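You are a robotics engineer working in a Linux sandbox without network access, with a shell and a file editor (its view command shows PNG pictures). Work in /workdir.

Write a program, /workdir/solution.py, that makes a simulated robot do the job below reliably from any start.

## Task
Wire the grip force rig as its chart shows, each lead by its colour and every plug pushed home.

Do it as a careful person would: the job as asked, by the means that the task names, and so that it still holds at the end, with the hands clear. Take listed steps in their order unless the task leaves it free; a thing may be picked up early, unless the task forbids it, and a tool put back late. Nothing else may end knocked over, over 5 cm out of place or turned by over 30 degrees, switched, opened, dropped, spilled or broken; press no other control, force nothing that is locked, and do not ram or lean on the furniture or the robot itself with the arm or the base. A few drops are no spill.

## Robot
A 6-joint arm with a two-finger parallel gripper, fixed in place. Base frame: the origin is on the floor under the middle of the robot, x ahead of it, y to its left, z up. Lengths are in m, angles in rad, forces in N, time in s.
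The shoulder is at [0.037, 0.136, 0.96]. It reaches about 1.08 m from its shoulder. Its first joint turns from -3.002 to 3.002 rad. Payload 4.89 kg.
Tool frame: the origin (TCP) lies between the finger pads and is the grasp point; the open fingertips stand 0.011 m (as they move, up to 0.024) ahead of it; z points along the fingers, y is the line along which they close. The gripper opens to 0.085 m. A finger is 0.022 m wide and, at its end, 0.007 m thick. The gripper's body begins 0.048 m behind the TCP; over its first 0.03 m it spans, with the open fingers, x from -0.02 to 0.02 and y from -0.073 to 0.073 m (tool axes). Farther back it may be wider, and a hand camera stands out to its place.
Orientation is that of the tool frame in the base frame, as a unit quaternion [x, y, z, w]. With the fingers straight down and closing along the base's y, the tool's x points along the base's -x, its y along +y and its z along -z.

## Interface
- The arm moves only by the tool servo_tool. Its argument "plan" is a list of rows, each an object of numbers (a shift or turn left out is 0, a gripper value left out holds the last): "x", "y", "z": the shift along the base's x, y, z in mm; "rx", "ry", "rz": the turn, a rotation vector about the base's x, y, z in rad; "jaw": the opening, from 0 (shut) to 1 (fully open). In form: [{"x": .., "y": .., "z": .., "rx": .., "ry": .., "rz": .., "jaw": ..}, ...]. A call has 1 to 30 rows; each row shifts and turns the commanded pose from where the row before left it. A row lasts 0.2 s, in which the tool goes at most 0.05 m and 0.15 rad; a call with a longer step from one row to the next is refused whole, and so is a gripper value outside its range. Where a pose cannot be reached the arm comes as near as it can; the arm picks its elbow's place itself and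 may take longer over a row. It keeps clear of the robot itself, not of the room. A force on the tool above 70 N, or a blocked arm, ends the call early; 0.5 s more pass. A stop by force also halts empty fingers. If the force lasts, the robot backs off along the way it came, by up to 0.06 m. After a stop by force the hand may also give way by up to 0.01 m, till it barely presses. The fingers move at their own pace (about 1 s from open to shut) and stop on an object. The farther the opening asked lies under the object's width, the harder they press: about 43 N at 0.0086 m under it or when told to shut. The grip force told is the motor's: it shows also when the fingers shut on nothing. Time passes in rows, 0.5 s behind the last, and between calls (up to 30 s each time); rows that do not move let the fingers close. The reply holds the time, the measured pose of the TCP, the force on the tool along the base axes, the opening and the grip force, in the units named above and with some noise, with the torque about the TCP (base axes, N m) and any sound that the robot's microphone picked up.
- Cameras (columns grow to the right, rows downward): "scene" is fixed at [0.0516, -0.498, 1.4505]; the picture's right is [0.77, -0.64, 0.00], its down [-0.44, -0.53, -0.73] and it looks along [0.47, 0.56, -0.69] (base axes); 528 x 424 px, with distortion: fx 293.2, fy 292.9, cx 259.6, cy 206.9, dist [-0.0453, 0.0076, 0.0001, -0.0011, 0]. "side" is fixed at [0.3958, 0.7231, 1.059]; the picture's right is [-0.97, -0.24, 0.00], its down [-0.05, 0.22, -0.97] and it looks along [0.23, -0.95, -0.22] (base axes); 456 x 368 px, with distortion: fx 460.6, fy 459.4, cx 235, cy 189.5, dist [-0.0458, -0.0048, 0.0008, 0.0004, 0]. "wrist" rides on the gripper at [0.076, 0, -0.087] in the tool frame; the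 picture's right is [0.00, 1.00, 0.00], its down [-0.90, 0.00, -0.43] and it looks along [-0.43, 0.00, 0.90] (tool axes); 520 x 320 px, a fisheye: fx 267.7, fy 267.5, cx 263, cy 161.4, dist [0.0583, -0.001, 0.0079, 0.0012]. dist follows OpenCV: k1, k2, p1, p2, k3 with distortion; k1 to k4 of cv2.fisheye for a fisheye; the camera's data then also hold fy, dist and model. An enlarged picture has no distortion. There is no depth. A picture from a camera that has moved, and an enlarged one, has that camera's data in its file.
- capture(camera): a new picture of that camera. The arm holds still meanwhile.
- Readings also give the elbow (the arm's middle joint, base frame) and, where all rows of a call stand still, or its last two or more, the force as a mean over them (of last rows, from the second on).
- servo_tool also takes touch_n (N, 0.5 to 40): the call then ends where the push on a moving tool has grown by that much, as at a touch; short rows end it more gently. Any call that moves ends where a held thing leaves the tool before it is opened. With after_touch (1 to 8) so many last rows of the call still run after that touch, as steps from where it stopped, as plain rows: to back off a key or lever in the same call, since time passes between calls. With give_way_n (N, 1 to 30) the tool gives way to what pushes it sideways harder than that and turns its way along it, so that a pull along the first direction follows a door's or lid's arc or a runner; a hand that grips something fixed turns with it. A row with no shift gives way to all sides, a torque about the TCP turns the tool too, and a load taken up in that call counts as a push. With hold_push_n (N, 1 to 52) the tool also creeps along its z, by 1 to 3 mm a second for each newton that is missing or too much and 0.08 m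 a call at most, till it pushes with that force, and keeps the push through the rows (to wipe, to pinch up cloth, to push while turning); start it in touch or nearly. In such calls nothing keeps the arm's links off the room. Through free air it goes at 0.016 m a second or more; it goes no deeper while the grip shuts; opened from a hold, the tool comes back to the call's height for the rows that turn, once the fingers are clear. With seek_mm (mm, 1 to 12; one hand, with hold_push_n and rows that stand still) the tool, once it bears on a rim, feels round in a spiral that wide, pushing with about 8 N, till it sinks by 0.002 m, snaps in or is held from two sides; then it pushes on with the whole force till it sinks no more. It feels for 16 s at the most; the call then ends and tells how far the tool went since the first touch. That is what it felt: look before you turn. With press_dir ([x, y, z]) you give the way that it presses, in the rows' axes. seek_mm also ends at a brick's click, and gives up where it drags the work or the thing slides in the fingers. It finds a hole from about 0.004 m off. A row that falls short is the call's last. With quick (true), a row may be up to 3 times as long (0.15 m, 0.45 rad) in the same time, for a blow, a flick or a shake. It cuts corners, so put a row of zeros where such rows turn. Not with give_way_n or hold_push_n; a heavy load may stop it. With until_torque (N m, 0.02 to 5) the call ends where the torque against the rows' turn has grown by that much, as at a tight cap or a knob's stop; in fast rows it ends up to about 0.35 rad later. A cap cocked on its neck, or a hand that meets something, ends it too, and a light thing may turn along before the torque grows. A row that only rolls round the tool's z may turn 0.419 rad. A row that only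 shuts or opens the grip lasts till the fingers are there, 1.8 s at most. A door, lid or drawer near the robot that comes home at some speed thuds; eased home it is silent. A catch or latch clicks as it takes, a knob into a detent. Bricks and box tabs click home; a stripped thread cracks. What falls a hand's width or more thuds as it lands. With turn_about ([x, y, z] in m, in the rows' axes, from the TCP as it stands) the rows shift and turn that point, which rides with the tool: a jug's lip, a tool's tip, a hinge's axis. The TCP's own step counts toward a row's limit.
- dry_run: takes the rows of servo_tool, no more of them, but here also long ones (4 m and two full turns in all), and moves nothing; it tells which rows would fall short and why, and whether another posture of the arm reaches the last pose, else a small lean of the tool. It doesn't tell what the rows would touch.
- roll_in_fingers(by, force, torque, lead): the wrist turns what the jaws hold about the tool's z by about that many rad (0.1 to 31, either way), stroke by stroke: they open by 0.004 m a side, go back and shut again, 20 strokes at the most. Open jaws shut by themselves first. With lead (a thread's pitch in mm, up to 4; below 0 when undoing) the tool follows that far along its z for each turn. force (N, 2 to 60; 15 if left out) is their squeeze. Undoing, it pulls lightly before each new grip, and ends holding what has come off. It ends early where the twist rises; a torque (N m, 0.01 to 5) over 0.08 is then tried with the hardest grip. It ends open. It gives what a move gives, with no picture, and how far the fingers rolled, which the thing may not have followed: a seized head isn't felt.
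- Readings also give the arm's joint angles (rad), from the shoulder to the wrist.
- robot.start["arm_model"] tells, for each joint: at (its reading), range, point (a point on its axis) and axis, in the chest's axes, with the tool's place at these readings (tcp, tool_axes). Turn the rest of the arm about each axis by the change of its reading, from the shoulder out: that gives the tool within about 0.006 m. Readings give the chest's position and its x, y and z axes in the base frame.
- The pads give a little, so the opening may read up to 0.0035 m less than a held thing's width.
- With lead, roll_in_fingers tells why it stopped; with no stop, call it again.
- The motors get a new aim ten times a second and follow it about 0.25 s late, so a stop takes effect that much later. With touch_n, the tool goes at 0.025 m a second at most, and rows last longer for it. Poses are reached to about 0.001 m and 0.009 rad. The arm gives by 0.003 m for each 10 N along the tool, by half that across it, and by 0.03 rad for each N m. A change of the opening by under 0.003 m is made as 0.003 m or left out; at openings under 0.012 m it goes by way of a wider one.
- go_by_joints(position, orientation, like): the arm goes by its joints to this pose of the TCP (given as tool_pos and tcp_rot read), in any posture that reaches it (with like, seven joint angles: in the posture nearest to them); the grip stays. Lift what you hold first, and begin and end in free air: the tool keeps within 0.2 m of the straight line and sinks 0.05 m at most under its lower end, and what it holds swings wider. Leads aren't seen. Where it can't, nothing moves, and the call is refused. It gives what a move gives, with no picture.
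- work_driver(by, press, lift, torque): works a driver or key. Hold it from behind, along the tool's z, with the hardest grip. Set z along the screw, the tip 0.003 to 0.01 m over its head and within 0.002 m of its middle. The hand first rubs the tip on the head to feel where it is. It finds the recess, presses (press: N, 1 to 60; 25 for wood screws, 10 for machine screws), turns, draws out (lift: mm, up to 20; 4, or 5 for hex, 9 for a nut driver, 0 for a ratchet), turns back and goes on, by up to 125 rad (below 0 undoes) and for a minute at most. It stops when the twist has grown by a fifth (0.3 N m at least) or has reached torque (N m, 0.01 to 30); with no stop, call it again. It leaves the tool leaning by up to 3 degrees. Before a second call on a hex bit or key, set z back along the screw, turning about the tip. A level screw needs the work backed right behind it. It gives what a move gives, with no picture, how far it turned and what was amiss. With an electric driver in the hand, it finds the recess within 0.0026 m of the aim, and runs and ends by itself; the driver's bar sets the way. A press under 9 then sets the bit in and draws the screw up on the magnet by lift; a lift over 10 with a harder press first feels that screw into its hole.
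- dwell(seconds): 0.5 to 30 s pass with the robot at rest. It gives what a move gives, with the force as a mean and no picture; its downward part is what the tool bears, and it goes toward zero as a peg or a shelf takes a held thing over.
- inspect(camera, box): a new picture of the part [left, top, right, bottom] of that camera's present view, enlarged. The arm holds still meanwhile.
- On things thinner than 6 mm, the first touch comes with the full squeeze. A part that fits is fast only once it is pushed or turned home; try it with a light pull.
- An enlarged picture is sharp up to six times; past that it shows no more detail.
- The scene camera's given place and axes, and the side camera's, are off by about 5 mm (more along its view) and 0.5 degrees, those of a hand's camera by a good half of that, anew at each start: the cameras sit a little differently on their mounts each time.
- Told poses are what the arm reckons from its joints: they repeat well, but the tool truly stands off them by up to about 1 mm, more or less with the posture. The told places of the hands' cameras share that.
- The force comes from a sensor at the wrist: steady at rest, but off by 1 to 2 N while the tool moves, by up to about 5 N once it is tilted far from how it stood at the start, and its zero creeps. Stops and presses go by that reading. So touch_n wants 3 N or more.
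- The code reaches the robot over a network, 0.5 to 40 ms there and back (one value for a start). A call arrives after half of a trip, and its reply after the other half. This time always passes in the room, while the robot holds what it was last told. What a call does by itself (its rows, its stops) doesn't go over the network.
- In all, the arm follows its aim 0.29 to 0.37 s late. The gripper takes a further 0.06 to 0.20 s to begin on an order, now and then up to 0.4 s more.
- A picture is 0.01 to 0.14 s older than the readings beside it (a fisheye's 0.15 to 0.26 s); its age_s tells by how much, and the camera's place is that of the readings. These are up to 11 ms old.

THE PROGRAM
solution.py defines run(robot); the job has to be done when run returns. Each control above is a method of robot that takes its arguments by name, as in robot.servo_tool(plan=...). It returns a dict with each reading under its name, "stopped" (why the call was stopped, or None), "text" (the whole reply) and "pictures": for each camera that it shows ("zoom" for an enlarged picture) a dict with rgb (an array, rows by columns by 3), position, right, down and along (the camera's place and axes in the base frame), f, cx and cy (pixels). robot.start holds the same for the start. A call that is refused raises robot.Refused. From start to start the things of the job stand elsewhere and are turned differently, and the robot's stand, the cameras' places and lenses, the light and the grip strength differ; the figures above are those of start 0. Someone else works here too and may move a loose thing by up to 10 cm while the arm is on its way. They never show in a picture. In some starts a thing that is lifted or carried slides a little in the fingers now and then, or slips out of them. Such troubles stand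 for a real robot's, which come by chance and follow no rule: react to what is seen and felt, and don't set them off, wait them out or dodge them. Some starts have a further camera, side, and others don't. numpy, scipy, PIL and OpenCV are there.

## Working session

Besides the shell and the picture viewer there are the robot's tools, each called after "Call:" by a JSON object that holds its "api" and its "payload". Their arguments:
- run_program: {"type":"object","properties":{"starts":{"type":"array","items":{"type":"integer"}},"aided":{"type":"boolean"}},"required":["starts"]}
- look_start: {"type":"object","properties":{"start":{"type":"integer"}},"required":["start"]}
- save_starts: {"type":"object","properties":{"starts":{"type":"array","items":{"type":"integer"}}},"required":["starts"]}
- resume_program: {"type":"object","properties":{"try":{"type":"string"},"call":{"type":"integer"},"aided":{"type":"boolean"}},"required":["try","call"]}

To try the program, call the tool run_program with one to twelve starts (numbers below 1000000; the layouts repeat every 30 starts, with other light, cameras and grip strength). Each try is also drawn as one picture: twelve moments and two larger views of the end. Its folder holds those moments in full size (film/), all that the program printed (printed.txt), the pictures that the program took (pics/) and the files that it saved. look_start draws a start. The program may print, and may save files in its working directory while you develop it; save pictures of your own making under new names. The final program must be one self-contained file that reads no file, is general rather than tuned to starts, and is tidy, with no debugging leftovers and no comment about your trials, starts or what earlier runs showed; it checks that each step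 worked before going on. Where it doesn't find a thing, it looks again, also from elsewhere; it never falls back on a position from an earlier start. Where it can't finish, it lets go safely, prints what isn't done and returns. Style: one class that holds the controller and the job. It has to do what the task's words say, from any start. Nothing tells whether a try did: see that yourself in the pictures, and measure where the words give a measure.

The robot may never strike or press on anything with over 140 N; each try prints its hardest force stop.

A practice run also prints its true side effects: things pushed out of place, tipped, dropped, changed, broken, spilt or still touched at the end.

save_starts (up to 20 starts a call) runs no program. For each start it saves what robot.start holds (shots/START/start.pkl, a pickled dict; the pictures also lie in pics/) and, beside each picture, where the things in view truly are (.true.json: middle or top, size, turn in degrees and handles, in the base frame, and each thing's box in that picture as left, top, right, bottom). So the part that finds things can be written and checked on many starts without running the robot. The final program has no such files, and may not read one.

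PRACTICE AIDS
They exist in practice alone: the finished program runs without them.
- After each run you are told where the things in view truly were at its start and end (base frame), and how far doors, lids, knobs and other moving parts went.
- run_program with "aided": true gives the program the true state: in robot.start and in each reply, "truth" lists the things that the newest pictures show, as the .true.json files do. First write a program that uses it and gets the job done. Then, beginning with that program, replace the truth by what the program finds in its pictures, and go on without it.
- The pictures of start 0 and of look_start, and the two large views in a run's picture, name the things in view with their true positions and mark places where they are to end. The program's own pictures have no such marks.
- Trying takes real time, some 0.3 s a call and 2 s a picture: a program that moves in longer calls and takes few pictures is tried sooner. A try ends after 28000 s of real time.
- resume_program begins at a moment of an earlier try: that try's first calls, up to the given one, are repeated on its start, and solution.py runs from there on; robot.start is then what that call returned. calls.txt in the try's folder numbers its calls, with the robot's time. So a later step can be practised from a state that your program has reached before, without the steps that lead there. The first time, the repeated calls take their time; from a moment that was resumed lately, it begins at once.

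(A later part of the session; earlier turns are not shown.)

```bash
cd /workdir && cat src/c2.py; cat src/d1.py; cat src/f1.py
```

```text
    # ------------------------------------------------------------ handling a plug

    def lean_for(self, grip, socket):
        """The pitch with which the hand reaches both the grip and the socket, if there is one; None if none will do."""
        stops = [(on_rig(self.rig, grip.spot, 0.002), self.rig[3] + grip.angle)]
        if socket is not None:
            stops.append((on_rig(self.rig, (SOCKET_AT[socket], 0.017), SOCKET_HEIGHT - 0.004), self.rig[3]))
        return least_lean(*stops)

    def take_hold(self, grip, floor=0.0):
        """Comes down round a plug or cord and shuts the fingers; False if they met something or hold amiss."""
        def over(spot, height):
            return tcp_for(on_rig(self.rig, spot, floor + height), yaw, self.lean)

        yaw = self.hand_yaw(grip.angle, on_rig(self.rig, grip.spot, 0))
        landing = spots_round(grip.spot, grip.angle, -grip.run_up, 0)
        over_cords, over_table = 0.005, 0.0015
        slack = 0.0035 if grip.width <= SLEEVE_WIDTH else 0.0013
        self.travel((over(landing, CLEAR_HEIGHT - FINGER_REACH), yaw, self.lean), opening=grip.width + GRIP_PLAY)
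        self.travel((over(landing, 0.05), yaw, self.lean), step=0.02)
        self.settle(over(landing, 0.05), yaw)
        way = [(landing, over_cords), (grip.spot, over_cords)] if grip.run_up else []
        way.append((grip.spot, over_cords if grip.crowded else over_table))
        if self.creep(*[(over(*stop), yaw) for stop in way]):
            short = self.position - over(grip.spot, over_table)
            if short[2] > 0.0045 or np.linalg.norm(short[:2]) > 0.003:
                return False
            self.travel((self.position + 0.0007 * UP, yaw, self.lean))
        self.set_opening(0)
        return -slack < self.opening - grip.width < 0.0018

    def let_go(self, back_out=0.0):
        self.set_opening(self.opening + GRIP_PLAY + 0.002)
        self.back_away(back_out)
        self.rise()

    def back_away(self, distance):
        """Goes backward, low, from under whatever crosses the plug; returns why it stopped early, or None."""
        lifted = self.position + 0.004 * UP
        return distance and self.creep((lifted, self.yaw), (lifted - distance * heading(self.yaw), self.yaw), limit=5)

    def lower(self):
        """Brings what is held straight down on the table."""
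        self.creep((self.above(tcp_for(0.002 * UP, self.yaw, self.lean)[2]), self.yaw))

    def lay_down(self, grip, spot):
        """Takes what is held to a spot and leaves the plug there, pointing at the rig."""
        over = on_rig(self.rig, spots_round(spot, 0, -grip.to_plug, 0), CARRY_HEIGHT - FINGER_REACH)
        if self.opening > 0.002:
            self.creep((self.above(CARRY_HEIGHT), self.yaw), (tcp_for(over, self.rig[3], self.lean), self.rig[3]),
                       limit=6)
        if self.opening > 0.002:
            self.lower()
        self.let_go()

    def plug_in_view(self, shape, front, below):
        """Where a plug shows, expected with its front so far ahead of the TCP and its axis so far below it.

        Returns how far ahead its front seems to be, going by the rear and by the front edge of its top.
        These differ where the plug is tilted.
        """
        level = self.turn * hand_turn(0, self.lean).inv()
        middle = self.position + level.apply([front - BODY_LENGTH / 2, 0, shape.height / 2 - below])
        edges = held_edges(self.look_at(middle, 0.03), middle, self.yaw, shape)
        return front - BODY_LENGTH / 2 + edges + (TOP_LENGTH, 0)

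    def carry_in(self, grip, socket):
        """Carries the held plug to its socket and pushes it home; returns the setback that was met, or None."""
        kind, yaw = SOCKET_KIND[socket], self.rig[3]
        shape, ahead, mouth = PLUGS[kind], heading(yaw), socket_places(self.rig)[socket]
        below = self.position[2] - self.above(shape.height / 2)[2]
        pads, leeway = PAD_REACH * np.sin(self.lean), 0.0012 * (1 + 2.7 * self.lean)
        if self.back_away(grip.back_out):
            return "held back"
        expected = pads + grip.to_plug + BODY_LENGTH / 2
        fronts = self.plug_in_view(shape, expected, below)
        front = np.median([expected, *fronts])
        if np.ptp(fronts) > 2.5 * leeway and self.setbacks[self.wiring[socket]].count("askew") < 2:
            return "askew"
        if not 0.017 < front - pads < 0.03:
            return "held amiss"
        home = mouth - front * ahead + below * UP
        stand_off = home - (shape.pin + 0.016) * ahead
        way_in = on_rig(self.rig, spot_of(self.rig, stand_off - 0.015 * ahead), CARRY_HEIGHT)
        if self.creep((self.above(CARRY_HEIGHT), self.yaw), (way_in, yaw), (stand_off, yaw), limit=6):
            return "held back"
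        self.settle(stand_off, yaw)
        if min(abs(self.plug_in_view(shape, expected, below) - fronts)) > leeway or self.opening < grip.width - 0.003:
            return "slipped"
        hole = hole_middle(self.look_at(mouth, 0.025), mouth, yaw, kind, 0.0025)
        if hole is not None:
            home += leftward(yaw) * ((hole - mouth) @ leftward(yaw))
        self.settle(home - (shape.pin + 0.003) * ahead, yaw)
        if self.push(home, shape.pin):
            return None
        gap = (home - self.position) @ ahead
        if gap < shape.pin - 0.004:
            return "stuck"
        self.travel((self.position - (shape.pin + 0.012 - gap) * ahead, self.yaw, self.lean), step=0.003)
        return "would not go in"

    def push(self, home, pin):
        """Pushes the held plug on till it stops, feeling for the hole if the pin meets the rim; True if it snapped in."""
        ahead = heading(self.rig[3])
        self.servo([servo_row()] * 3)
        rest, snapped, sought, gap = self.force, False, False, np.inf
        self.servo([servo_row(0.002 * ahead)] * 8, touch_n=5)
        for _ in range(30):
            snapped |= "snap" in self.reading["text"]
            self.servo([servo_row(0.002 * ahead)] + [servo_row()] * 2)
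            last_gap, gap, push = gap, (home - self.position) @ ahead, (rest - self.force) @ ahead
            if push > MOST_PUSH or gap < -0.007 or (snapped and (last_gap - gap < 0.0004 or push > 25)):
                break
            if gap > pin - 0.002 and push > 12:
                if sought:
                    break
                sought = True
                self.ease_off(rest)
                self.servo([servo_row()] * 2, hold_push_n=12, seek_mm=4, press_dir=ahead.tolist())
        snapped |= "snap" in self.reading["text"]
        self.ease_off(rest)
        return snapped

    def ease_off(self, rest):
        """Lets the push on a plug die away."""
        ahead = heading(self.rig[3])
        for _ in range(5):
            push = (rest - self.force) @ ahead
            if push < 3:
                break
            self.servo([servo_row(-(push - 1) / ARM_STIFFNESS * ahead)] + [servo_row()] * 2)

    def look_at_socket(self, socket):
        """How far the plug in a socket stands out from it; None if its plug does not show there."""
        self.hover((SOCKET_AT[socket], 0.09), 0.24, 0.0)
        view = self.look_at(on_rig(self.rig, (SOCKET_AT[socket], 0.045), SOCKET_HEIGHT), 0.065, hand_open=True)
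        return standing_out(view, self.rig, socket, self.wiring[socket])

    def press_again(self, socket, standing):
        """Takes a plug that stands out from its socket by the sleeve, and pushes it home by its rear."""
        shape = PLUGS[SOCKET_KIND[socket]]
        spot = np.array([SOCKET_AT[socket], standing + BODY_LENGTH + FINGER_WIDTH / 2 + 0.003])
        grip = SimpleNamespace(spot=spot, angle=0.0, width=SLEEVE_WIDTH, crowded=False, run_up=0.0)
        self.lean = self.lean_for(grip, socket)
        if self.take_hold(grip, SOCKET_HEIGHT - shape.height / 2 - 0.003):
            self.push(self.position + (standing + 0.003) * heading(self.rig[3]), np.inf)
        self.let_go()

    # ------------------------------------------------------------ the job

    def sockets_of(self, colour):
        return [socket for socket, wired in enumerate(self.wiring) if wired == colour]

    def next_move(self, top, loose):
        """The loose plug to take next, and its socket; no socket if it has to be drawn out of another's way first.

        Leads that are begun and leads that lie on top come early; those that would cover or shut in others, late.
        """
        def shut_in_by(plug):
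            return [other for other in loose if other is not plug and other.grip and shuts_in(plug.socket, other)]

        def cost(plug):
            others = [other for other in loose if other.colour != plug.colour]
            buried = any(lies_under(top, plug.colour, colour) for colour in {other.colour for other in others})
            return (4 * len(shut_in_by(plug)) + 3 * (buried + plug.fellow_hidden + (plug.grip is None))
                    + 0.7 * sum(under_loop(other, self.sockets_of(plug.colour)) for other in others)
                    - 2 * (plug.colour in self.seated.values()) + 2 * (len(self.setbacks[plug.colour]) // 3)
                    - 0.3 * (plug.spot[1] < 0.065) + np.linalg.norm(plug.spot - (SOCKET_AT[plug.socket], 0.03)))

        best = min(loose, key=cost)
        for other in shut_in_by(best):
            if len(self.setbacks[other.colour]) < 2:
                return other, None
        return best, best.socket

    def choose_grip(self, plug, socket, near, table):
        """A grip on the plug's body if one can be had, else on its cord; it also sets the hand's lean for it."""
        setbacks = self.setbacks[plug.colour]
        grips = [body_grip(near, plug, self.seated)] if setbacks[-2:] != ["missed"] * 2 else []
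        by_cord = cord_grips(near, plug, self.seated) or cord_grips(table, plug, self.seated)
        tried = 4 * (setbacks.count("cord missed") + setbacks.count("drawn out")) % max(len(by_cord), 1)
        for grip in filter(None, grips + by_cord[tried:] + by_cord[:tried]):
            lean = self.lean_for(grip, None if grip.width == CORD_WIDTH else socket)
            if lean is not None:
                self.lean = lean
                grip.crowded |= setbacks[-1:] == ["missed"] and grip.width != CORD_WIDTH
                return grip
        return None

    def work_on(self, table, rough, socket):
        """One go at a plug: puts it into the socket if it can be taken as it lies, else lays it where it can.

        Returns the setback that was met, or None if the plug is home.
        """
        plug, near = self.look_closely(rough)
        if plug is None:
            self.phantoms.append(rough)
            return "not there"
        grip = self.choose_grip(plug, socket, near, table)
        if grip is None:
            return "no grip"
        if not self.take_hold(grip):
            self.let_go(grip.run_up)
            return "cord missed" if grip.width == CORD_WIDTH else "missed"
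        if socket is None or grip.width == CORD_WIDTH:
            self.back_away(grip.back_out)
            setback = "drawn out"
        else:
            setback = self.carry_in(grip, socket)
        if setback not in (None, "stuck"):
            tethers = [((SOCKET_AT[end], 0.04 - grip.to_plug), 0.235 - grip.to_plug)
                       for end in self.sockets_of(plug.colour) if end in self.seated]
            self.lay_down(grip, free_spot(table, plug, [*tethers, (spot_of(self.rig, ARM_ROOT), 0.9)]))
            return setback
        self.let_go()
        if setback:
            standing = self.look_at_socket(socket)
            if standing is None:
                return "slipped"
            self.press_again(socket, standing)
        return None

    def all_home(self):
        """Looks at every socket; a plug that stands out is pressed in, one that has come out counts as loose again."""
        for socket, colour in sorted(self.seated.items()):
            standing = self.look_at_socket(socket)
            if standing is None:
                if any(self.look_closely(plug)[0] for plug in find_plugs(self.survey(), colour, SOCKET_KIND[socket])):
                    del self.seated[socket]
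                    return False
            elif standing > 0.0005:
                if self.pressed_again.count(socket) == 2:
                    raise RuntimeError(f"a {colour} plug does not go quite home")
                self.pressed_again.append(socket)
                self.press_again(socket, standing)
                return False
        return True

    def wire(self):
        """Takes one loose plug after another till all are seen to be home."""
        searches = 0
        for _ in range(MOST_GOES):
            if len(self.seated) == len(SOCKET_AT):
                if self.all_home():
                    return
                continue
            table = self.survey(SURVEY_SHIFTS[searches % len(SURVEY_SHIFTS)])
            loose = self.loose_plugs(table)
            if searches > 2 * len(SURVEY_SHIFTS):
                raise RuntimeError("no plug is found that can be taken")
            setback = "not there"
            if loose:
                plug, socket = self.next_move(table, loose)
                setback = self.work_on(table, plug, socket)
                if setback:
                    self.setbacks[plug.colour].append(setback)
                else:
                    self.seated[socket] = plug.colour
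                    self.setbacks[plug.colour].clear()
            else:
                self.phantoms.clear()
            searches = searches + 1 if setback in ("not there", "no grip") else 0
        raise RuntimeError("too many goes went wrong")

    def withdraw(self):
        """Sets down whatever is held and takes the hand clear."""
        if self.opening < 0.02 and self.reading["grasp_force"] > 5:
            self.lower()
            self.set_opening(self.opening + GRIP_PLAY)
        self.creep((self.above(FREE_HEIGHT), self.yaw))

    def do_job(self):
        try:
            self.find_rig()
            self.read_chart()
            self.feel_table()
            self.wire()
        except (RuntimeError, self.robot.Refused) as problem:
            empty = [socket + 1 for socket in range(len(SOCKET_AT)) if socket not in self.seated]
            print(f"Not done: {problem}. Sockets still empty, counted from the left: {empty}")
            if self.rig is not None:
                self.withdraw()


import pickle, traceback
_so = standing_out
def standing_out(view, rig, socket, colour):
    r = _so(view, rig, socket, colour)
    W.D.append(dict(check=view.picture, group=(socket,), rig=rig, err=W.mount_error))
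    W.chk.append(None if r is None else round(float(r) * 1000, 1))
    if socket == 9: W.log('check', W.chk)
    return r
_hm = hole_middle
def hole_middle(view, mouth, yaw, kind, slack=0.0015):
    r = _hm(view, mouth, yaw, kind, slack)
    if slack > .002: W.log('  hole', None if r is None else ((r - mouth) * 1000).round(1))
    return r
_fs = free_spot
def free_spot(*a):
    r = _fs(*a); W.log('  lay', r.round(3)); return r
class Dev(RigWirer):
    D = []; chk = []; stops = ''; L = None
    def t(self): return round(self.reading.get('time_s', 0))
    def log(self, *a):
        with open('log.txt', 'a') as f: print(self.t(), *a, file=f)
    def top(self, top):
        C=dict(black=(0,0,0),grey=(255,0,255),red=(0,0,255),blue=(255,0,0),yellow=(0,200,255))
        o=np.full(top.seen.shape+(3,),255.)*(0.8+0.2*top.seen[...,None])
        for c in C: o+=top.shares[c][...,None]*(np.array(C[c])-255.)
        cv2.imwrite(f"top{self.t():04d}.png",np.clip(o,0,255).astype(np.uint8))
    def look_at(self, *a, **k):
        self.view = super().look_at(*a, **k); self.views.append(self.view.picture); return self.view
    views = []
    def survey(self, *a):
        self.views = []
        r = super().survey(*a); self.top(r)
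        self.D.append(dict(survey=self.views, args=a, time=self.t(), rig=self.rig, err=self.mount_error, seated=dict(self.seated))); self.views = []
        return r
    def look_closely(self, rough):
        p, top = super().look_closely(rough); self.top(top)
        self.D.append(dict(close=self.view.picture, rough=rough, time=self.t(), rig=self.rig, err=self.mount_error, seated=dict(self.seated)))
        return p, top
    def feel_table(self):
        z = self.rig[2]; super().feel_table(); self.log(''.join(c[-1] for c in self.wiring), self.rig.round(4), round(z, 4))
    def choose_grip(self, plug, socket, near, table):
        g = super().choose_grip(plug, socket, near, table)
        self.log('plug', plug.colour, socket, plug.spot.round(3), round(np.degrees(plug.angle)), round(plug.score, 2),
                 g and ('CORD %d ' % (g.to_plug*1000)) * (g.width == CORD_WIDTH) + 'crowded ' * bool(g.crowded) + f'{g.run_up*1e3:.0f}/{g.back_out*1e3:.0f}' + (f' lean {self.lean:.2f}' if self.lean else ''))
        return g
    def take_hold(self, grip, *a):
        r = super().take_hold(grip, *a)
        if not r: self.log('  hold failed', self.opening, self.above(0)[2] - self.position[2], self.reading['stopped'])
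        return r
    def work_on(self, table, rough, socket):
        r = super().work_on(table, rough, socket)
        if r: self.log('SETBACK', r, rough.colour, rough.spot.round(3))
        return r
    def press_again(self, *a):
        self.log('PRESS', a); super().press_again(*a)
    def plug_in_view(self, shape, front, below):
        r = super().plug_in_view(shape, front, below)
        T=[t for t in (self.robot.truth or []) if 'plug' in t['name']]
        t=min(T,key=lambda t:np.linalg.norm(t['centre']-self.position)) if T else None
        e=t and (hand_turn(self.yaw).inv().apply(t['centre']-self.position)*[-1000,1000,1000]+[(39-shape.pin*1000)/2,0,0]).round(1).tolist()+[t['tilt']]
        self.log(f'  see {front*1e3:.1f} {below*1e3:.1f}:', (r*1000).round(1), self.opening, e)
        self.D.append(dict(pic=self.view.picture,shape=shape,front=front,below=below,lean=self.lean,pos=self.position,quat=self.turn.as_quat(),err=self.mount_error,rig=self.rig,truth=t,time=self.t()))
        return r
    def push(self, home, pin):
        self.L, self.home, self.rest = [], home, None
        r = super().push(home, pin); self.log('  push', ' '.join(self.L[2:]), self.top_force, round(self.pitch - self.lean, 3), r); self.L = None
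        return r
    def creep(self, *stops, limit=4):
        r = super().creep(*stops, limit=limit)
        if r and self.seated is not None and self.t() > 55: self.log('  STOP', limit, spot_of(self.rig, self.position).round(3), round(self.position[2] - self.above(0)[2], 3), self.force.round(), self.opening, r[:60])
        return r
    def servo(self, rows, **o):
        r = super().servo(rows, **o)
        if self.L is not None:
            if self.rest is None: self.rest = self.force; self.top_force = self.force * 0
            f = self.force - self.rest
            if f[0] < self.top_force[0]: self.top_force = f.round()
            self.L.append('SEEK' * ('seek_mm' in o) + f"{(self.home - self.position)[0]*1e3:.1f}/{-f[0]:.0f}" + '!' * ('snap' in self.reading['text']))
        if r and 'touch_n' not in o and 'seek_mm' not in o: self.log('ENDED', r[:150], self.position)
        for l in self.reading['text'].split('\n'):
            if l.startswith('stops so far') and l != self.stops: self.stops = l; self.log('FORCE', l, o, self.position)
            if l.startswith('heard') and l != 'heard: snap': self.log(l)
            if 'short' in l or 'reach' in l: self.log('SHORT', l[:150])
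        return r
class Spy:
    def __init__(s, r): s.r=r; s.start=r.start; s.Refused=r.Refused; s.truth=None
    def __getattr__(s, n):
        def f(**k):
            x=getattr(s.r,n)(**k); s.truth=x.get('truth'); return x
        return f
def run(robot):
    global W
    W=Dev(Spy(robot))
    try: W.do_job()
    except Exception: W.log(traceback.format_exc()[-700:]); print('CRASH')
    pickle.dump(W.D,open('data.pkl','wb'))


def run(robot):
    RigWirer(robot).do_job()
```

Call:
{"api": "run_program", "payload": {"starts": [15,16,17,18,19,20,22,23,24,25,26,27], "aided": true}}

```text
start 15: the program ran to its end; ended at 784 s after 441 calls; force stops 0; side effects: none; picture: runs/016_start15/film.png
truly, at the start (base frame, m): black lead middle [0.637, 0.23, 0.743]; black plug middle [0.727, 0.281, 0.746], turned -89.0 degrees; black plug middle [0.729, 0.181, 0.746], turned -89.0 degrees; grey lead middle [0.659, -0.049, 0.744]; grey plug middle [0.732, 0.026, 0.745], turned -73.0 degrees; grey plug middle [0.761, -0.07, 0.745], turned -73.0 degrees; red lead middle [0.655, 0.03, 0.743]; red plug middle [0.755, 0.069, 0.746], turned -96.0 degrees; red plug middle [0.741, -0.03, 0.746], turned -94.0 degrees; blue lead middle [0.622, -0.248, 0.743]; blue plug middle [0.72, -0.207, 0.746], turned -96.0 degrees; blue plug middle [0.71, -0.307, 0.746], turned -96.0 degrees; yellow lead middle [0.666, -0.429, 0.743]; yellow plug middle [0.747, -0.361, 0.746], turned -79.0 degrees; yellow plug middle [0.767, -0.459, 0.746], turned -78.0 degrees
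truly, at the end (base frame, m): black lead middle [0.725, 0.157, 0.77]; black plug middle [0.8, 0.265, 0.778], turned -89.0 degrees; black plug middle [0.8, 0.05, 0.778], turned -90.0 degrees; grey lead middle [0.72, 0.06, 0.766]; grey plug middle [0.8, 0.155, 0.778], turned -89.0 degrees; grey plug middle [0.799, -0.001, 0.777], turned -88.0 degrees; red lead middle [0.731, -0.092, 0.767]; red plug middle [0.802, -0.05, 0.778], turned -91.0 degrees; red plug middle [0.802, -0.195, 0.778], turned -91.0 degrees; blue lead middle [0.72, -0.192, 0.761]; blue plug middle [0.802, -0.1, 0.778], turned -89.0 degrees; blue plug middle [0.802, -0.285, 0.778], turned -91.0 degrees; yellow lead middle [0.71, -0.386, 0.763]; yellow plug middle [0.802, -0.339, 0.778], turned -90.0 degrees; yellow plug middle [0.802, -0.432, 0.778], turned -90.0 degrees; wiring chart middle [1.06, -0.188, 0.873], turned -99.0 degrees

start 16: the program ran to its end; ended at 804 s after 441 calls; force stops 0; side effects: none; picture: runs/016_start16/film.png
truly, at the start (base frame, m): black lead middle [0.631, 0.151, 0.743]; black plug middle [0.726, 0.195, 0.746], turned -94.0 degrees; black plug middle [0.719, 0.095, 0.746], turned -94.0 degrees; grey lead middle [0.71, -0.015, 0.743]; grey plug middle [0.797, 0.042, 0.745], turned -86.0 degrees; grey plug middle [0.805, -0.058, 0.745], turned -85.0 degrees; red lead middle [0.656, -0.143, 0.743]; red plug middle [0.759, -0.116, 0.746], turned -103.0 degrees; red plug middle [0.736, -0.213, 0.746], turned -103.0 degrees; blue lead middle [0.645, -0.295, 0.743]; blue plug middle [0.747, -0.264, 0.746], turned -101.0 degrees; blue plug middle [0.727, -0.362, 0.746], turned -101.0 degrees; yellow lead middle [0.697, -0.559, 0.743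]; yellow plug middle [0.776, -0.487, 0.746], turned -76.0 degrees; yellow plug middle [0.8, -0.584, 0.746], turned -76.0 degrees
truly, at the end (base frame, m): black lead middle [0.775, 0.057, 0.769]; black plug middle [0.85, 0.165, 0.778], turned -89.0 degrees; black plug middle [0.85, -0.05, 0.778], turned -90.0 degrees; grey lead middle [0.765, -0.023, 0.764]; grey plug middle [0.85, 0.055, 0.778], turned -89.0 degrees; grey plug middle [0.85, -0.1, 0.778], turned -91.0 degrees; red lead middle [0.765, -0.221, 0.761]; red plug middle [0.852, -0.15, 0.778], turned -90.0 degrees; red plug middle [0.852, -0.295, 0.778], turned -90.0 degrees; blue lead middle [0.769, -0.292, 0.767]; blue plug middle [0.852, -0.2, 0.778], turned -90.0 degrees; blue plug middle [0.852, -0.385, 0.778], turned -91.0 degrees; yellow lead middle [0.76, -0.486, 0.764]; yellow plug middle [0.852, -0.439, 0.778], turned -90.0 degrees; yellow plug middle [0.852, -0.532, 0.778], turned -90.0 degrees; wiring chart middle [1.161, -0.214, 0.873], turned -82.0 degrees

start 17: the program ran to its end; ended at 1357 s after 713 calls; force stops 1, the hardest at 70 N; side effects: none; picture: runs/016_start17/film.png
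truly, at the start (base frame, m): black lead middle [0.717, 0.167, 0.743]; black plug middle [0.761, 0.261, 0.746], turned -53.0 degrees; black plug middle [0.821, 0.181, 0.746], turned -53.0 degrees; grey lead middle [0.615, -0.026, 0.743]; grey plug middle [0.709, 0.017, 0.745], turned -94.0 degrees; grey plug middle [0.704, -0.075, 0.745], turned -90.0 degrees; red lead middle [0.728, 0.007, 0.743]; red plug middle [0.833, 0.015, 0.746], turned -113.0 degrees; red plug middle [0.794, -0.076, 0.746], turned -114.0 degrees; blue lead middle [0.638, -0.283, 0.743]; blue plug middle [0.719, -0.209, 0.746], turned -70.0 degrees; blue plug middle [0.734, -0.301, 0.746], turned -69.0 degrees; yellow lead middle [0.69, -0.4, 0.743]; yellow plug middle [0.795, -0.389, 0.746], turned -110.0 degrees; yellow plug middle [0.76, -0.478, 0.746], turned -113.0 degrees
truly, at the end (base frame, m): black lead middle [0.777, 0.158, 0.764]; black plug middle [0.85, 0.265, 0.778], turned -89.0 degrees; black plug middle [0.85, 0.049, 0.778], turned -87.0 degrees; grey lead middle [0.784, 0.071, 0.772]; grey plug middle [0.85, 0.154, 0.778], turned 92.0 degrees; grey plug middle [0.85, 0.0, 0.779], turned 90.0 degrees; red lead middle [0.765, -0.121, 0.761]; red plug middle [0.852, -0.05, 0.778], turned -90.0 degrees; red plug middle [0.852, -0.195, 0.777], turned -90.0 degrees; blue lead middle [0.773, -0.196, 0.759]; blue plug middle [0.852, -0.1, 0.778], turned -90.0 degrees; blue plug middle [0.852, -0.285, 0.778], turned -91.0 degrees; yellow lead middle [0.76, -0.386, 0.764]; yellow plug middle [0.852, -0.339, 0.778], turned -90.0 degrees; yellow plug middle [0.852, -0.432, 0.778], turned -90.0 degrees

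start 18: the program ran to its end; ended at 784 s after 438 calls; force stops 0; side effects: none; picture: runs/016_start18/film.png
truly, at the start (base frame, m): black lead middle [0.738, 0.224, 0.743]; black plug middle [0.83, 0.273, 0.746], turned -90.0 degrees; black plug middle [0.829, 0.173, 0.746], turned -90.0 degrees; grey lead middle [0.649, 0.11, 0.743]; grey plug middle [0.752, 0.129, 0.745], turned -108.0 degrees; grey plug middle [0.72, 0.034, 0.745], turned -108.0 degrees; red lead middle [0.74, -0.073, 0.743]; red plug middle [0.829, -0.014, 0.746], turned -84.0 degrees; red plug middle [0.837, -0.114, 0.746], turned -84.0 degrees; blue lead middle [0.695, -0.241, 0.743]; blue plug middle [0.784, -0.183, 0.746], turned -85.0 degrees; blue plug middle [0.792, -0.283, 0.746], turned -85.0 degrees; yellow lead middle [0.676, -0.452, 0.743]; yellow plug middle [0.757, -0.384, 0.746], turned -78.0 degrees; yellow plug middle [0.778, -0.482, 0.746], turned -78.0 degrees
truly, at the end (base frame, m): black lead middle [0.776, 0.16, 0.766]; black plug middle [0.85, 0.265, 0.778], turned -90.0 degrees; black plug middle [0.85, 0.05, 0.778], turned -91.0 degrees; grey lead middle [0.764, 0.078, 0.766]; grey plug middle [0.85, 0.155, 0.778], turned -90.0 degrees; grey plug middle [0.85, 0.0, 0.778], turned -90.0 degrees; red lead middle [0.765, -0.119, 0.759]; red plug middle [0.852, -0.05, 0.778], turned -90.0 degrees; red plug middle [0.852, -0.195, 0.778], turned -90.0 degrees; blue lead middle [0.769, -0.192, 0.766]; blue plug middle [0.852, -0.1, 0.778], turned -90.0 degrees; blue plug middle [0.852, -0.285, 0.778], turned -91.0 degrees; yellow lead middle [0.76, -0.386, 0.764]; yellow plug middle [0.852, -0.339, 0.778], turned -90.0 degrees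; yellow plug middle [0.852, -0.432, 0.778], turned -90.0 degrees; wiring chart middle [1.15, -0.172, 0.873], turned -86.0 degrees

start 19: the program ran to its end; ended at 968 s after 513 calls; force stops 0; side effects: none; picture: runs/016_start19/film.png
truly, at the start (base frame, m): black lead middle [0.616, 0.133, 0.743]; black plug middle [0.697, 0.198, 0.746], turned -80.0 degrees; black plug middle [0.714, 0.099, 0.746], turned -80.0 degrees; grey lead middle [0.638, -0.056, 0.743]; grey plug middle [0.736, -0.02, 0.745], turned -101.0 degrees; grey plug middle [0.719, -0.12, 0.745], turned -95.0 degrees; red lead middle [0.629, -0.138, 0.744]; red plug middle [0.71, -0.07, 0.746], turned -79.0 degrees; red plug middle [0.732, -0.169, 0.746], turned -77.0 degrees; blue lead middle [0.587, -0.36, 0.743]; blue plug middle [0.632, -0.264, 0.746], turned -53.0 degrees; blue plug middle [0.692, -0.344, 0.746], turned -53.0 degrees; yellow lead middle [0.495, -0.445, 0.743]; yellow plug middle [0.569, -0.369, 0.746], turned -73.0 degrees; yellow plug middle [0.599, -0.464, 0.746], turned -73.0 degrees
truly, at the end (base frame, m): black lead middle [0.677, 0.109, 0.766]; black plug middle [0.75, 0.215, 0.779], turned -90.0 degrees; black plug middle [0.75, 0.0, 0.778], turned -90.0 degrees; grey lead middle [0.665, 0.027, 0.764]; grey plug middle [0.75, 0.105, 0.778], turned -90.0 degrees; grey plug middle [0.75, -0.05, 0.778], turned -90.0 degrees; red lead middle [0.668, -0.162, 0.762]; red plug middle [0.752, -0.1, 0.778], turned -90.0 degrees; red plug middle [0.752, -0.245, 0.778], turned -91.0 degrees; blue lead middle [0.669, -0.243, 0.765]; blue plug middle [0.752, -0.15, 0.777], turned -90.0 degrees; blue plug middle [0.752, -0.335, 0.778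], turned -90.0 degrees; yellow lead middle [0.66, -0.436, 0.763]; yellow plug middle [0.752, -0.389, 0.778], turned -90.0 degrees; yellow plug middle [0.752, -0.482, 0.778], turned -90.0 degrees

start 20: the program ran to its end; ended at 799 s after 431 calls; force stops 0; side effects: none; picture: runs/016_start20/film.png
truly, at the start (base frame, m): black lead middle [0.594, 0.11, 0.743]; black plug middle [0.683, 0.164, 0.746], turned -87.0 degrees; black plug middle [0.688, 0.064, 0.746], turned -87.0 degrees; grey lead middle [0.703, -0.088, 0.743]; grey plug middle [0.739, 0.01, 0.745], turned -47.0 degrees; grey plug middle [0.804, -0.065, 0.745], turned -51.0 degrees; red lead middle [0.702, -0.141, 0.745]; red plug middle [0.806, -0.13, 0.746], turned -113.0 degrees; red plug middle [0.773, -0.221, 0.746], turned -111.0 degrees; blue lead middle [0.622, -0.292, 0.743]; blue plug middle [0.727, -0.282, 0.746], turned -112.0 degrees; blue plug middle [0.689, -0.374, 0.746], turned -112.0 degrees; yellow lead middle [0.626, -0.523, 0.743]; yellow plug middle [0.707, -0.454, 0.746], turned -78.0 degrees; yellow plug middle [0.729, -0.552, 0.746], turned -77.0 degrees
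truly, at the end (base frame, m): black lead middle [0.775, 0.057, 0.77]; black plug middle [0.85, 0.165, 0.778], turned -90.0 degrees; black plug middle [0.85, -0.05, 0.778], turned -90.0 degrees; grey lead middle [0.765, -0.022, 0.764]; grey plug middle [0.85, 0.055, 0.778], turned -90.0 degrees; grey plug middle [0.85, -0.1, 0.778], turned -90.0 degrees; red lead middle [0.764, -0.222, 0.763]; red plug middle [0.852, -0.15, 0.778], turned -90.0 degrees; red plug middle [0.852, -0.295, 0.778], turned -90.0 degrees; blue lead middle [0.769, -0.293, 0.768]; blue plug middle [0.852, -0.2, 0.778], turned -90.0 degrees; blue plug middle [0.852, -0.385, 0.778], turned -90.0 degrees; yellow lead middle [0.76, -0.486, 0.763]; yellow plug middle [0.852, -0.439, 0.778], turned -90.0 degrees; yellow plug middle [0.852, -0.532, 0.778], turned -90.0 degrees

start 22: the program ran to its end; ended at 809 s after 437 calls; force stops 0; side effects: none; picture: runs/016_start22/film.png
truly, at the start (base frame, m): black lead middle [0.686, 0.118, 0.743]; black plug middle [0.788, 0.137, 0.746], turned -108.0 degrees; black plug middle [0.757, 0.042, 0.746], turned -108.0 degrees; grey lead middle [0.567, -0.09, 0.743]; grey plug middle [0.641, -0.018, 0.745], turned -75.0 degrees; grey plug middle [0.668, -0.114, 0.745], turned -75.0 degrees; red lead middle [0.668, -0.173, 0.743]; red plug middle [0.735, -0.099, 0.746], turned -64.0 degrees; red plug middle [0.778, -0.189, 0.746], turned -64.0 degrees; blue lead middle [0.595, -0.244, 0.743]; blue plug middle [0.699, -0.228, 0.746], turned -109.0 degrees; blue plug middle [0.666, -0.322, 0.746], turned -109.0 degrees; yellow lead middle [0.547, -0.402, 0.743]; yellow plug middle [0.653, -0.398, 0.746], turned -116.0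 degrees; yellow plug middle [0.61, -0.488, 0.746], turned -116.0 degrees
truly, at the end (base frame, m): black lead middle [0.725, 0.108, 0.767]; black plug middle [0.8, 0.215, 0.778], turned -89.0 degrees; black plug middle [0.8, 0.0, 0.778], turned -91.0 degrees; grey lead middle [0.714, 0.028, 0.767]; grey plug middle [0.8, 0.105, 0.778], turned -90.0 degrees; grey plug middle [0.8, -0.05, 0.778], turned -91.0 degrees; red lead middle [0.715, -0.164, 0.764]; red plug middle [0.802, -0.1, 0.778], turned -90.0 degrees; red plug middle [0.802, -0.245, 0.778], turned -90.0 degrees; blue lead middle [0.719, -0.242, 0.768]; blue plug middle [0.802, -0.15, 0.778], turned -90.0 degrees; blue plug middle [0.802, -0.335, 0.778], turned -90.0 degrees; yellow lead middle [0.71, -0.435, 0.764]; yellow plug middle [0.802, -0.389, 0.778], turned -90.0 degrees; yellow plug middle [0.802, -0.482, 0.778], turned -90.0 degrees; wiring chart middle [1.048, -0.148, 0.873], turned -91.0 degrees

start 23: the program ran to its end; ended at 2311 s after 1086 calls; force stops 0; side effects: none; picture: runs/016_start23/film.png
truly, at the start (base frame, m): black lead middle [0.576, 0.287, 0.743]; black plug middle [0.68, 0.287, 0.746], turned -119.0 degrees; black plug middle [0.632, 0.199, 0.746], turned -119.0 degrees; grey lead middle [0.641, 0.071, 0.743]; grey plug middle [0.728, 0.128, 0.745], turned -85.0 degrees; grey plug middle [0.737, 0.029, 0.745], turned -85.0 degrees; red lead middle [0.58, -0.065, 0.743]; red plug middle [0.681, -0.034, 0.746], turned -101.0 degrees; red plug middle [0.663, -0.133, 0.746], turned -101.0 degrees; blue lead middle [0.58, -0.185, 0.743]; blue plug middle [0.686, -0.191, 0.746], turned -121.0 degrees; blue plug middle [0.634,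 -0.276, 0.746], turned -121.0 degrees; yellow lead middle [0.631, -0.443, 0.743]; yellow plug middle [0.72, -0.384, 0.746], turned -84.0 degrees; yellow plug middle [0.73, -0.483, 0.746], turned -84.0 degrees
truly, at the end (base frame, m): black lead middle [0.675, 0.158, 0.77]; black plug middle [0.75, 0.265, 0.778], turned -89.0 degrees; black plug middle [0.75, 0.05, 0.778], turned -90.0 degrees; grey lead middle [0.665, 0.078, 0.765]; grey plug middle [0.75, 0.155, 0.778], turned -89.0 degrees; grey plug middle [0.75, 0.0, 0.778], turned -91.0 degrees; red lead middle [0.666, -0.128, 0.762]; red plug middle [0.752, -0.05, 0.778], turned -89.0 degrees; red plug middle [0.752, -0.195, 0.778], turned -90.0 degrees; blue lead middle [0.62, -0.252, 0.763]; blue plug middle [0.631, -0.27, 0.747], turned -113.0 degrees; blue plug middle [0.752, -0.284, 0.778], turned 88.0 degrees; yellow lead middle [0.66, -0.386, 0.763]; yellow plug middle [0.752, -0.339, 0.778], turned -90.0 degrees; yellow plug middle [0.752, -0.432, 0.778], turned -90.0 degrees; wiring chart middle [1.012, -0.065, 0.873], turned -75.0 degrees
Not done: too many goes went wrong. Sockets still empty, counted from the left: [6]

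start 24: the program ran to its end; ended at 823 s after 452 calls; force stops 0; side effects: none; picture: runs/016_start24/film.png
truly, at the start (base frame, m): black lead middle [0.658, 0.149, 0.743]; black plug middle [0.714, 0.237, 0.746], turned -61.0 degrees; black plug middle [0.762, 0.149, 0.746], turned -61.0 degrees; grey lead middle [0.661, -0.011, 0.743]; grey plug middle [0.733, 0.064, 0.745], turned -72.0 degrees; grey plug middle [0.763, -0.031, 0.745], turned -72.0 degrees; red lead middle [0.721, -0.128, 0.743]; red plug middle [0.82, -0.082, 0.746], turned -95.0 degrees; red plug middle [0.811, -0.181, 0.746], turned -95.0 degrees; blue lead middle [0.628, -0.226, 0.743]; blue plug middle [0.698, -0.147, 0.747], turned -70.0 degrees; blue plug middle [0.733, -0.241, 0.746], turned -70.0 degrees; yellow lead middle [0.645, -0.396, 0.743]; yellow plug middle [0.751, -0.384, 0.746], turned -111.0 degrees; yellow plug middle [0.714, -0.477, 0.746], turned -111.0 degrees
truly, at the end (base frame, m): black lead middle [0.775, 0.107, 0.768]; black plug middle [0.85, 0.215, 0.778], turned -89.0 degrees; black plug middle [0.85, 0.0, 0.778], turned -90.0 degrees; grey lead middle [0.765, 0.027, 0.762]; grey plug middle [0.85, 0.104, 0.777], turned -88.0 degrees; grey plug middle [0.85, -0.05, 0.778], turned -90.0 degrees; red lead middle [0.763, -0.177, 0.764]; red plug middle [0.852, -0.1, 0.778], turned -90.0 degrees; red plug middle [0.852, -0.245, 0.778], turned -90.0 degrees; blue lead middle [0.768, -0.242, 0.769]; blue plug middle [0.852, -0.15, 0.778], turned -90.0 degrees; blue plug middle [0.852, -0.335, 0.778], turned -90.0 degrees; yellow lead middle [0.76, -0.436, 0.764]; yellow plug middle [0.852, -0.389, 0.778], turned -90.0 degrees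; yellow plug middle [0.852, -0.482, 0.778], turned -90.0 degrees; wiring chart middle [1.13, -0.168, 0.873], turned -70.0 degrees

start 25: the program ran to its end; ended at 870 s after 474 calls; force stops 0; side effects: none; picture: runs/016_start25/film.png
truly, at the start (base frame, m): black lead middle [0.524, 0.115, 0.743]; black plug middle [0.628, 0.109, 0.746], turned -122.0 degrees; black plug middle [0.575, 0.024, 0.746], turned -122.0 degrees; grey lead middle [0.555, -0.028, 0.743]; grey plug middle [0.663, -0.028, 0.745], turned -122.0 degrees; grey plug middle [0.609, -0.112, 0.745], turned -122.0 degrees; red lead middle [0.622, -0.23, 0.743]; red plug middle [0.717, -0.183, 0.746], turned -92.0 degrees; red plug middle [0.714, -0.283, 0.746], turned -92.0 degrees; blue lead middle [0.569, -0.304, 0.744]; blue plug middle [0.647, -0.232, 0.747], turned -76.0 degrees; blue plug middle [0.671, -0.329, 0.746], turned -75.0 degrees; yellow lead middle [0.532, -0.454, 0.743]; yellow plug middle [0.632, -0.419, 0.746], turned -99.0 degrees; yellow plug middle [0.616, -0.518, 0.746], turned -99.0 degrees
truly, at the end (base frame, m): black lead middle [0.675, 0.007, 0.77]; black plug middle [0.75, 0.115, 0.778], turned -89.0 degrees; black plug middle [0.75, -0.1, 0.779], turned -90.0 degrees; grey lead middle [0.665, -0.078, 0.764]; grey plug middle [0.75, 0.005, 0.778], turned -90.0 degrees; grey plug middle [0.75, -0.15, 0.778], turned -90.0 degrees; red lead middle [0.664, -0.273, 0.763]; red plug middle [0.752, -0.2, 0.778], turned -90.0 degrees; red plug middle [0.752, -0.345, 0.778], turned -90.0 degrees; blue lead middle [0.669, -0.342, 0.767]; blue plug middle [0.752, -0.25, 0.778], turned -90.0 degrees; blue plug middle [0.752, -0.435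, 0.778], turned -91.0 degrees; yellow lead middle [0.66, -0.536, 0.764]; yellow plug middle [0.752, -0.489, 0.778], turned -90.0 degrees; yellow plug middle [0.752, -0.582, 0.778], turned -90.0 degrees

start 26: the program ran to its end; ended at 782 s after 434 calls; force stops 0; side effects: none; picture: runs/016_start26/film.png
truly, at the start (base frame, m): black lead middle [0.729, 0.209, 0.743]; black plug middle [0.814, 0.27, 0.746], turned -83.0 degrees; black plug middle [0.826, 0.171, 0.746], turned -83.0 degrees; grey lead middle [0.66, 0.046, 0.743]; grey plug middle [0.764, 0.055, 0.745], turned -113.0 degrees; grey plug middle [0.728, -0.027, 0.745], turned -106.0 degrees; red lead middle [0.722, -0.099, 0.743]; red plug middle [0.822, -0.063, 0.746], turned -98.0 degrees; red plug middle [0.808, -0.162, 0.746], turned -98.0 degrees; blue lead middle [0.712, -0.3, 0.743]; blue plug middle [0.784, -0.232, 0.746], turned -71.0 degrees; blue plug middle [0.817, -0.327, 0.746], turned -71.0 degrees; yellow lead middle [0.631, -0.365, 0.743]; yellow plug middle [0.737, -0.369, 0.746], turned -120.0 degrees; yellow plug middle [0.687, -0.455, 0.746], turned -120.0 degrees
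truly, at the end (base frame, m): black lead middle [0.775, 0.107, 0.77]; black plug middle [0.85, 0.215, 0.779], turned -90.0 degrees; black plug middle [0.85, 0.0, 0.778], turned -91.0 degrees; grey lead middle [0.765, 0.028, 0.764]; grey plug middle [0.85, 0.105, 0.778], turned -90.0 degrees; grey plug middle [0.85, -0.05, 0.778], turned -90.0 degrees; red lead middle [0.765, -0.169, 0.759]; red plug middle [0.852, -0.1, 0.778], turned -90.0 degrees; red plug middle [0.852, -0.245, 0.778], turned -90.0 degrees; blue lead middle [0.771, -0.239, 0.768]; blue plug middle [0.852, -0.15, 0.779], turned -90.0 degrees; blue plug middle [0.852, -0.335, 0.778], turned -90.0 degrees; yellow lead middle [0.76, -0.436, 0.763]; yellow plug middle [0.852, -0.389, 0.778], turned -90.0 degrees; yellow plug middle [0.852, -0.482, 0.778], turned -90.0 degrees; wiring chart middle [1.178, -0.177, 0.873], turned -86.0 degrees

start 27: the program ran to its end; ended at 1009 s after 508 calls; force stops 0; side effects: none; picture: runs/016_start27/film.png
truly, at the start (base frame, m): black lead middle [0.575, 0.25, 0.743]; black plug middle [0.679, 0.244, 0.746], turned -122.0 degrees; black plug middle [0.626, 0.159, 0.746], turned -122.0 degrees; grey lead middle [0.558, -0.01, 0.744]; grey plug middle [0.657, 0.022, 0.746], turned -99.0 degrees; grey plug middle [0.638, -0.076, 0.745], turned -100.0 degrees; red lead middle [0.624, -0.004, 0.743]; red plug middle [0.706, 0.063, 0.746], turned -79.0 degrees; red plug middle [0.726, -0.035, 0.746], turned -79.0 degrees; blue lead middle [0.6, -0.258, 0.743]; blue plug middle [0.692, -0.206, 0.746], turned -89.0 degrees; blue plug middle [0.694, -0.306, 0.746], turned -89.0 degrees; yellow lead middle [0.588, -0.458, 0.743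]; yellow plug middle [0.646, -0.369, 0.746], turned -61.0 degrees; yellow plug middle [0.694, -0.456, 0.746], turned -61.0 degrees
truly, at the end (base frame, m): black lead middle [0.675, 0.157, 0.771]; black plug middle [0.75, 0.264, 0.778], turned -88.0 degrees; black plug middle [0.75, 0.05, 0.778], turned -91.0 degrees; grey lead middle [0.709, 0.034, 0.776]; grey plug middle [0.75, 0.154, 0.778], turned -88.0 degrees; grey plug middle [0.75, 0.0, 0.778], turned -90.0 degrees; red lead middle [0.678, -0.133, 0.767]; red plug middle [0.752, -0.05, 0.778], turned -91.0 degrees; red plug middle [0.752, -0.195, 0.778], turned -90.0 degrees; blue lead middle [0.672, -0.194, 0.759]; blue plug middle [0.752, -0.1, 0.778], turned -90.0 degrees; blue plug middle [0.752, -0.285, 0.778], turned -90.0 degrees; yellow lead middle [0.66, -0.386, 0.763]; yellow plug middle [0.752, -0.339, 0.778], turned -90.0 degrees; yellow plug middle [0.752, -0.432, 0.778], turned -90.0 degrees; wiring chart middle [0.963, -0.201, 0.873], turned -90.0 degrees
```

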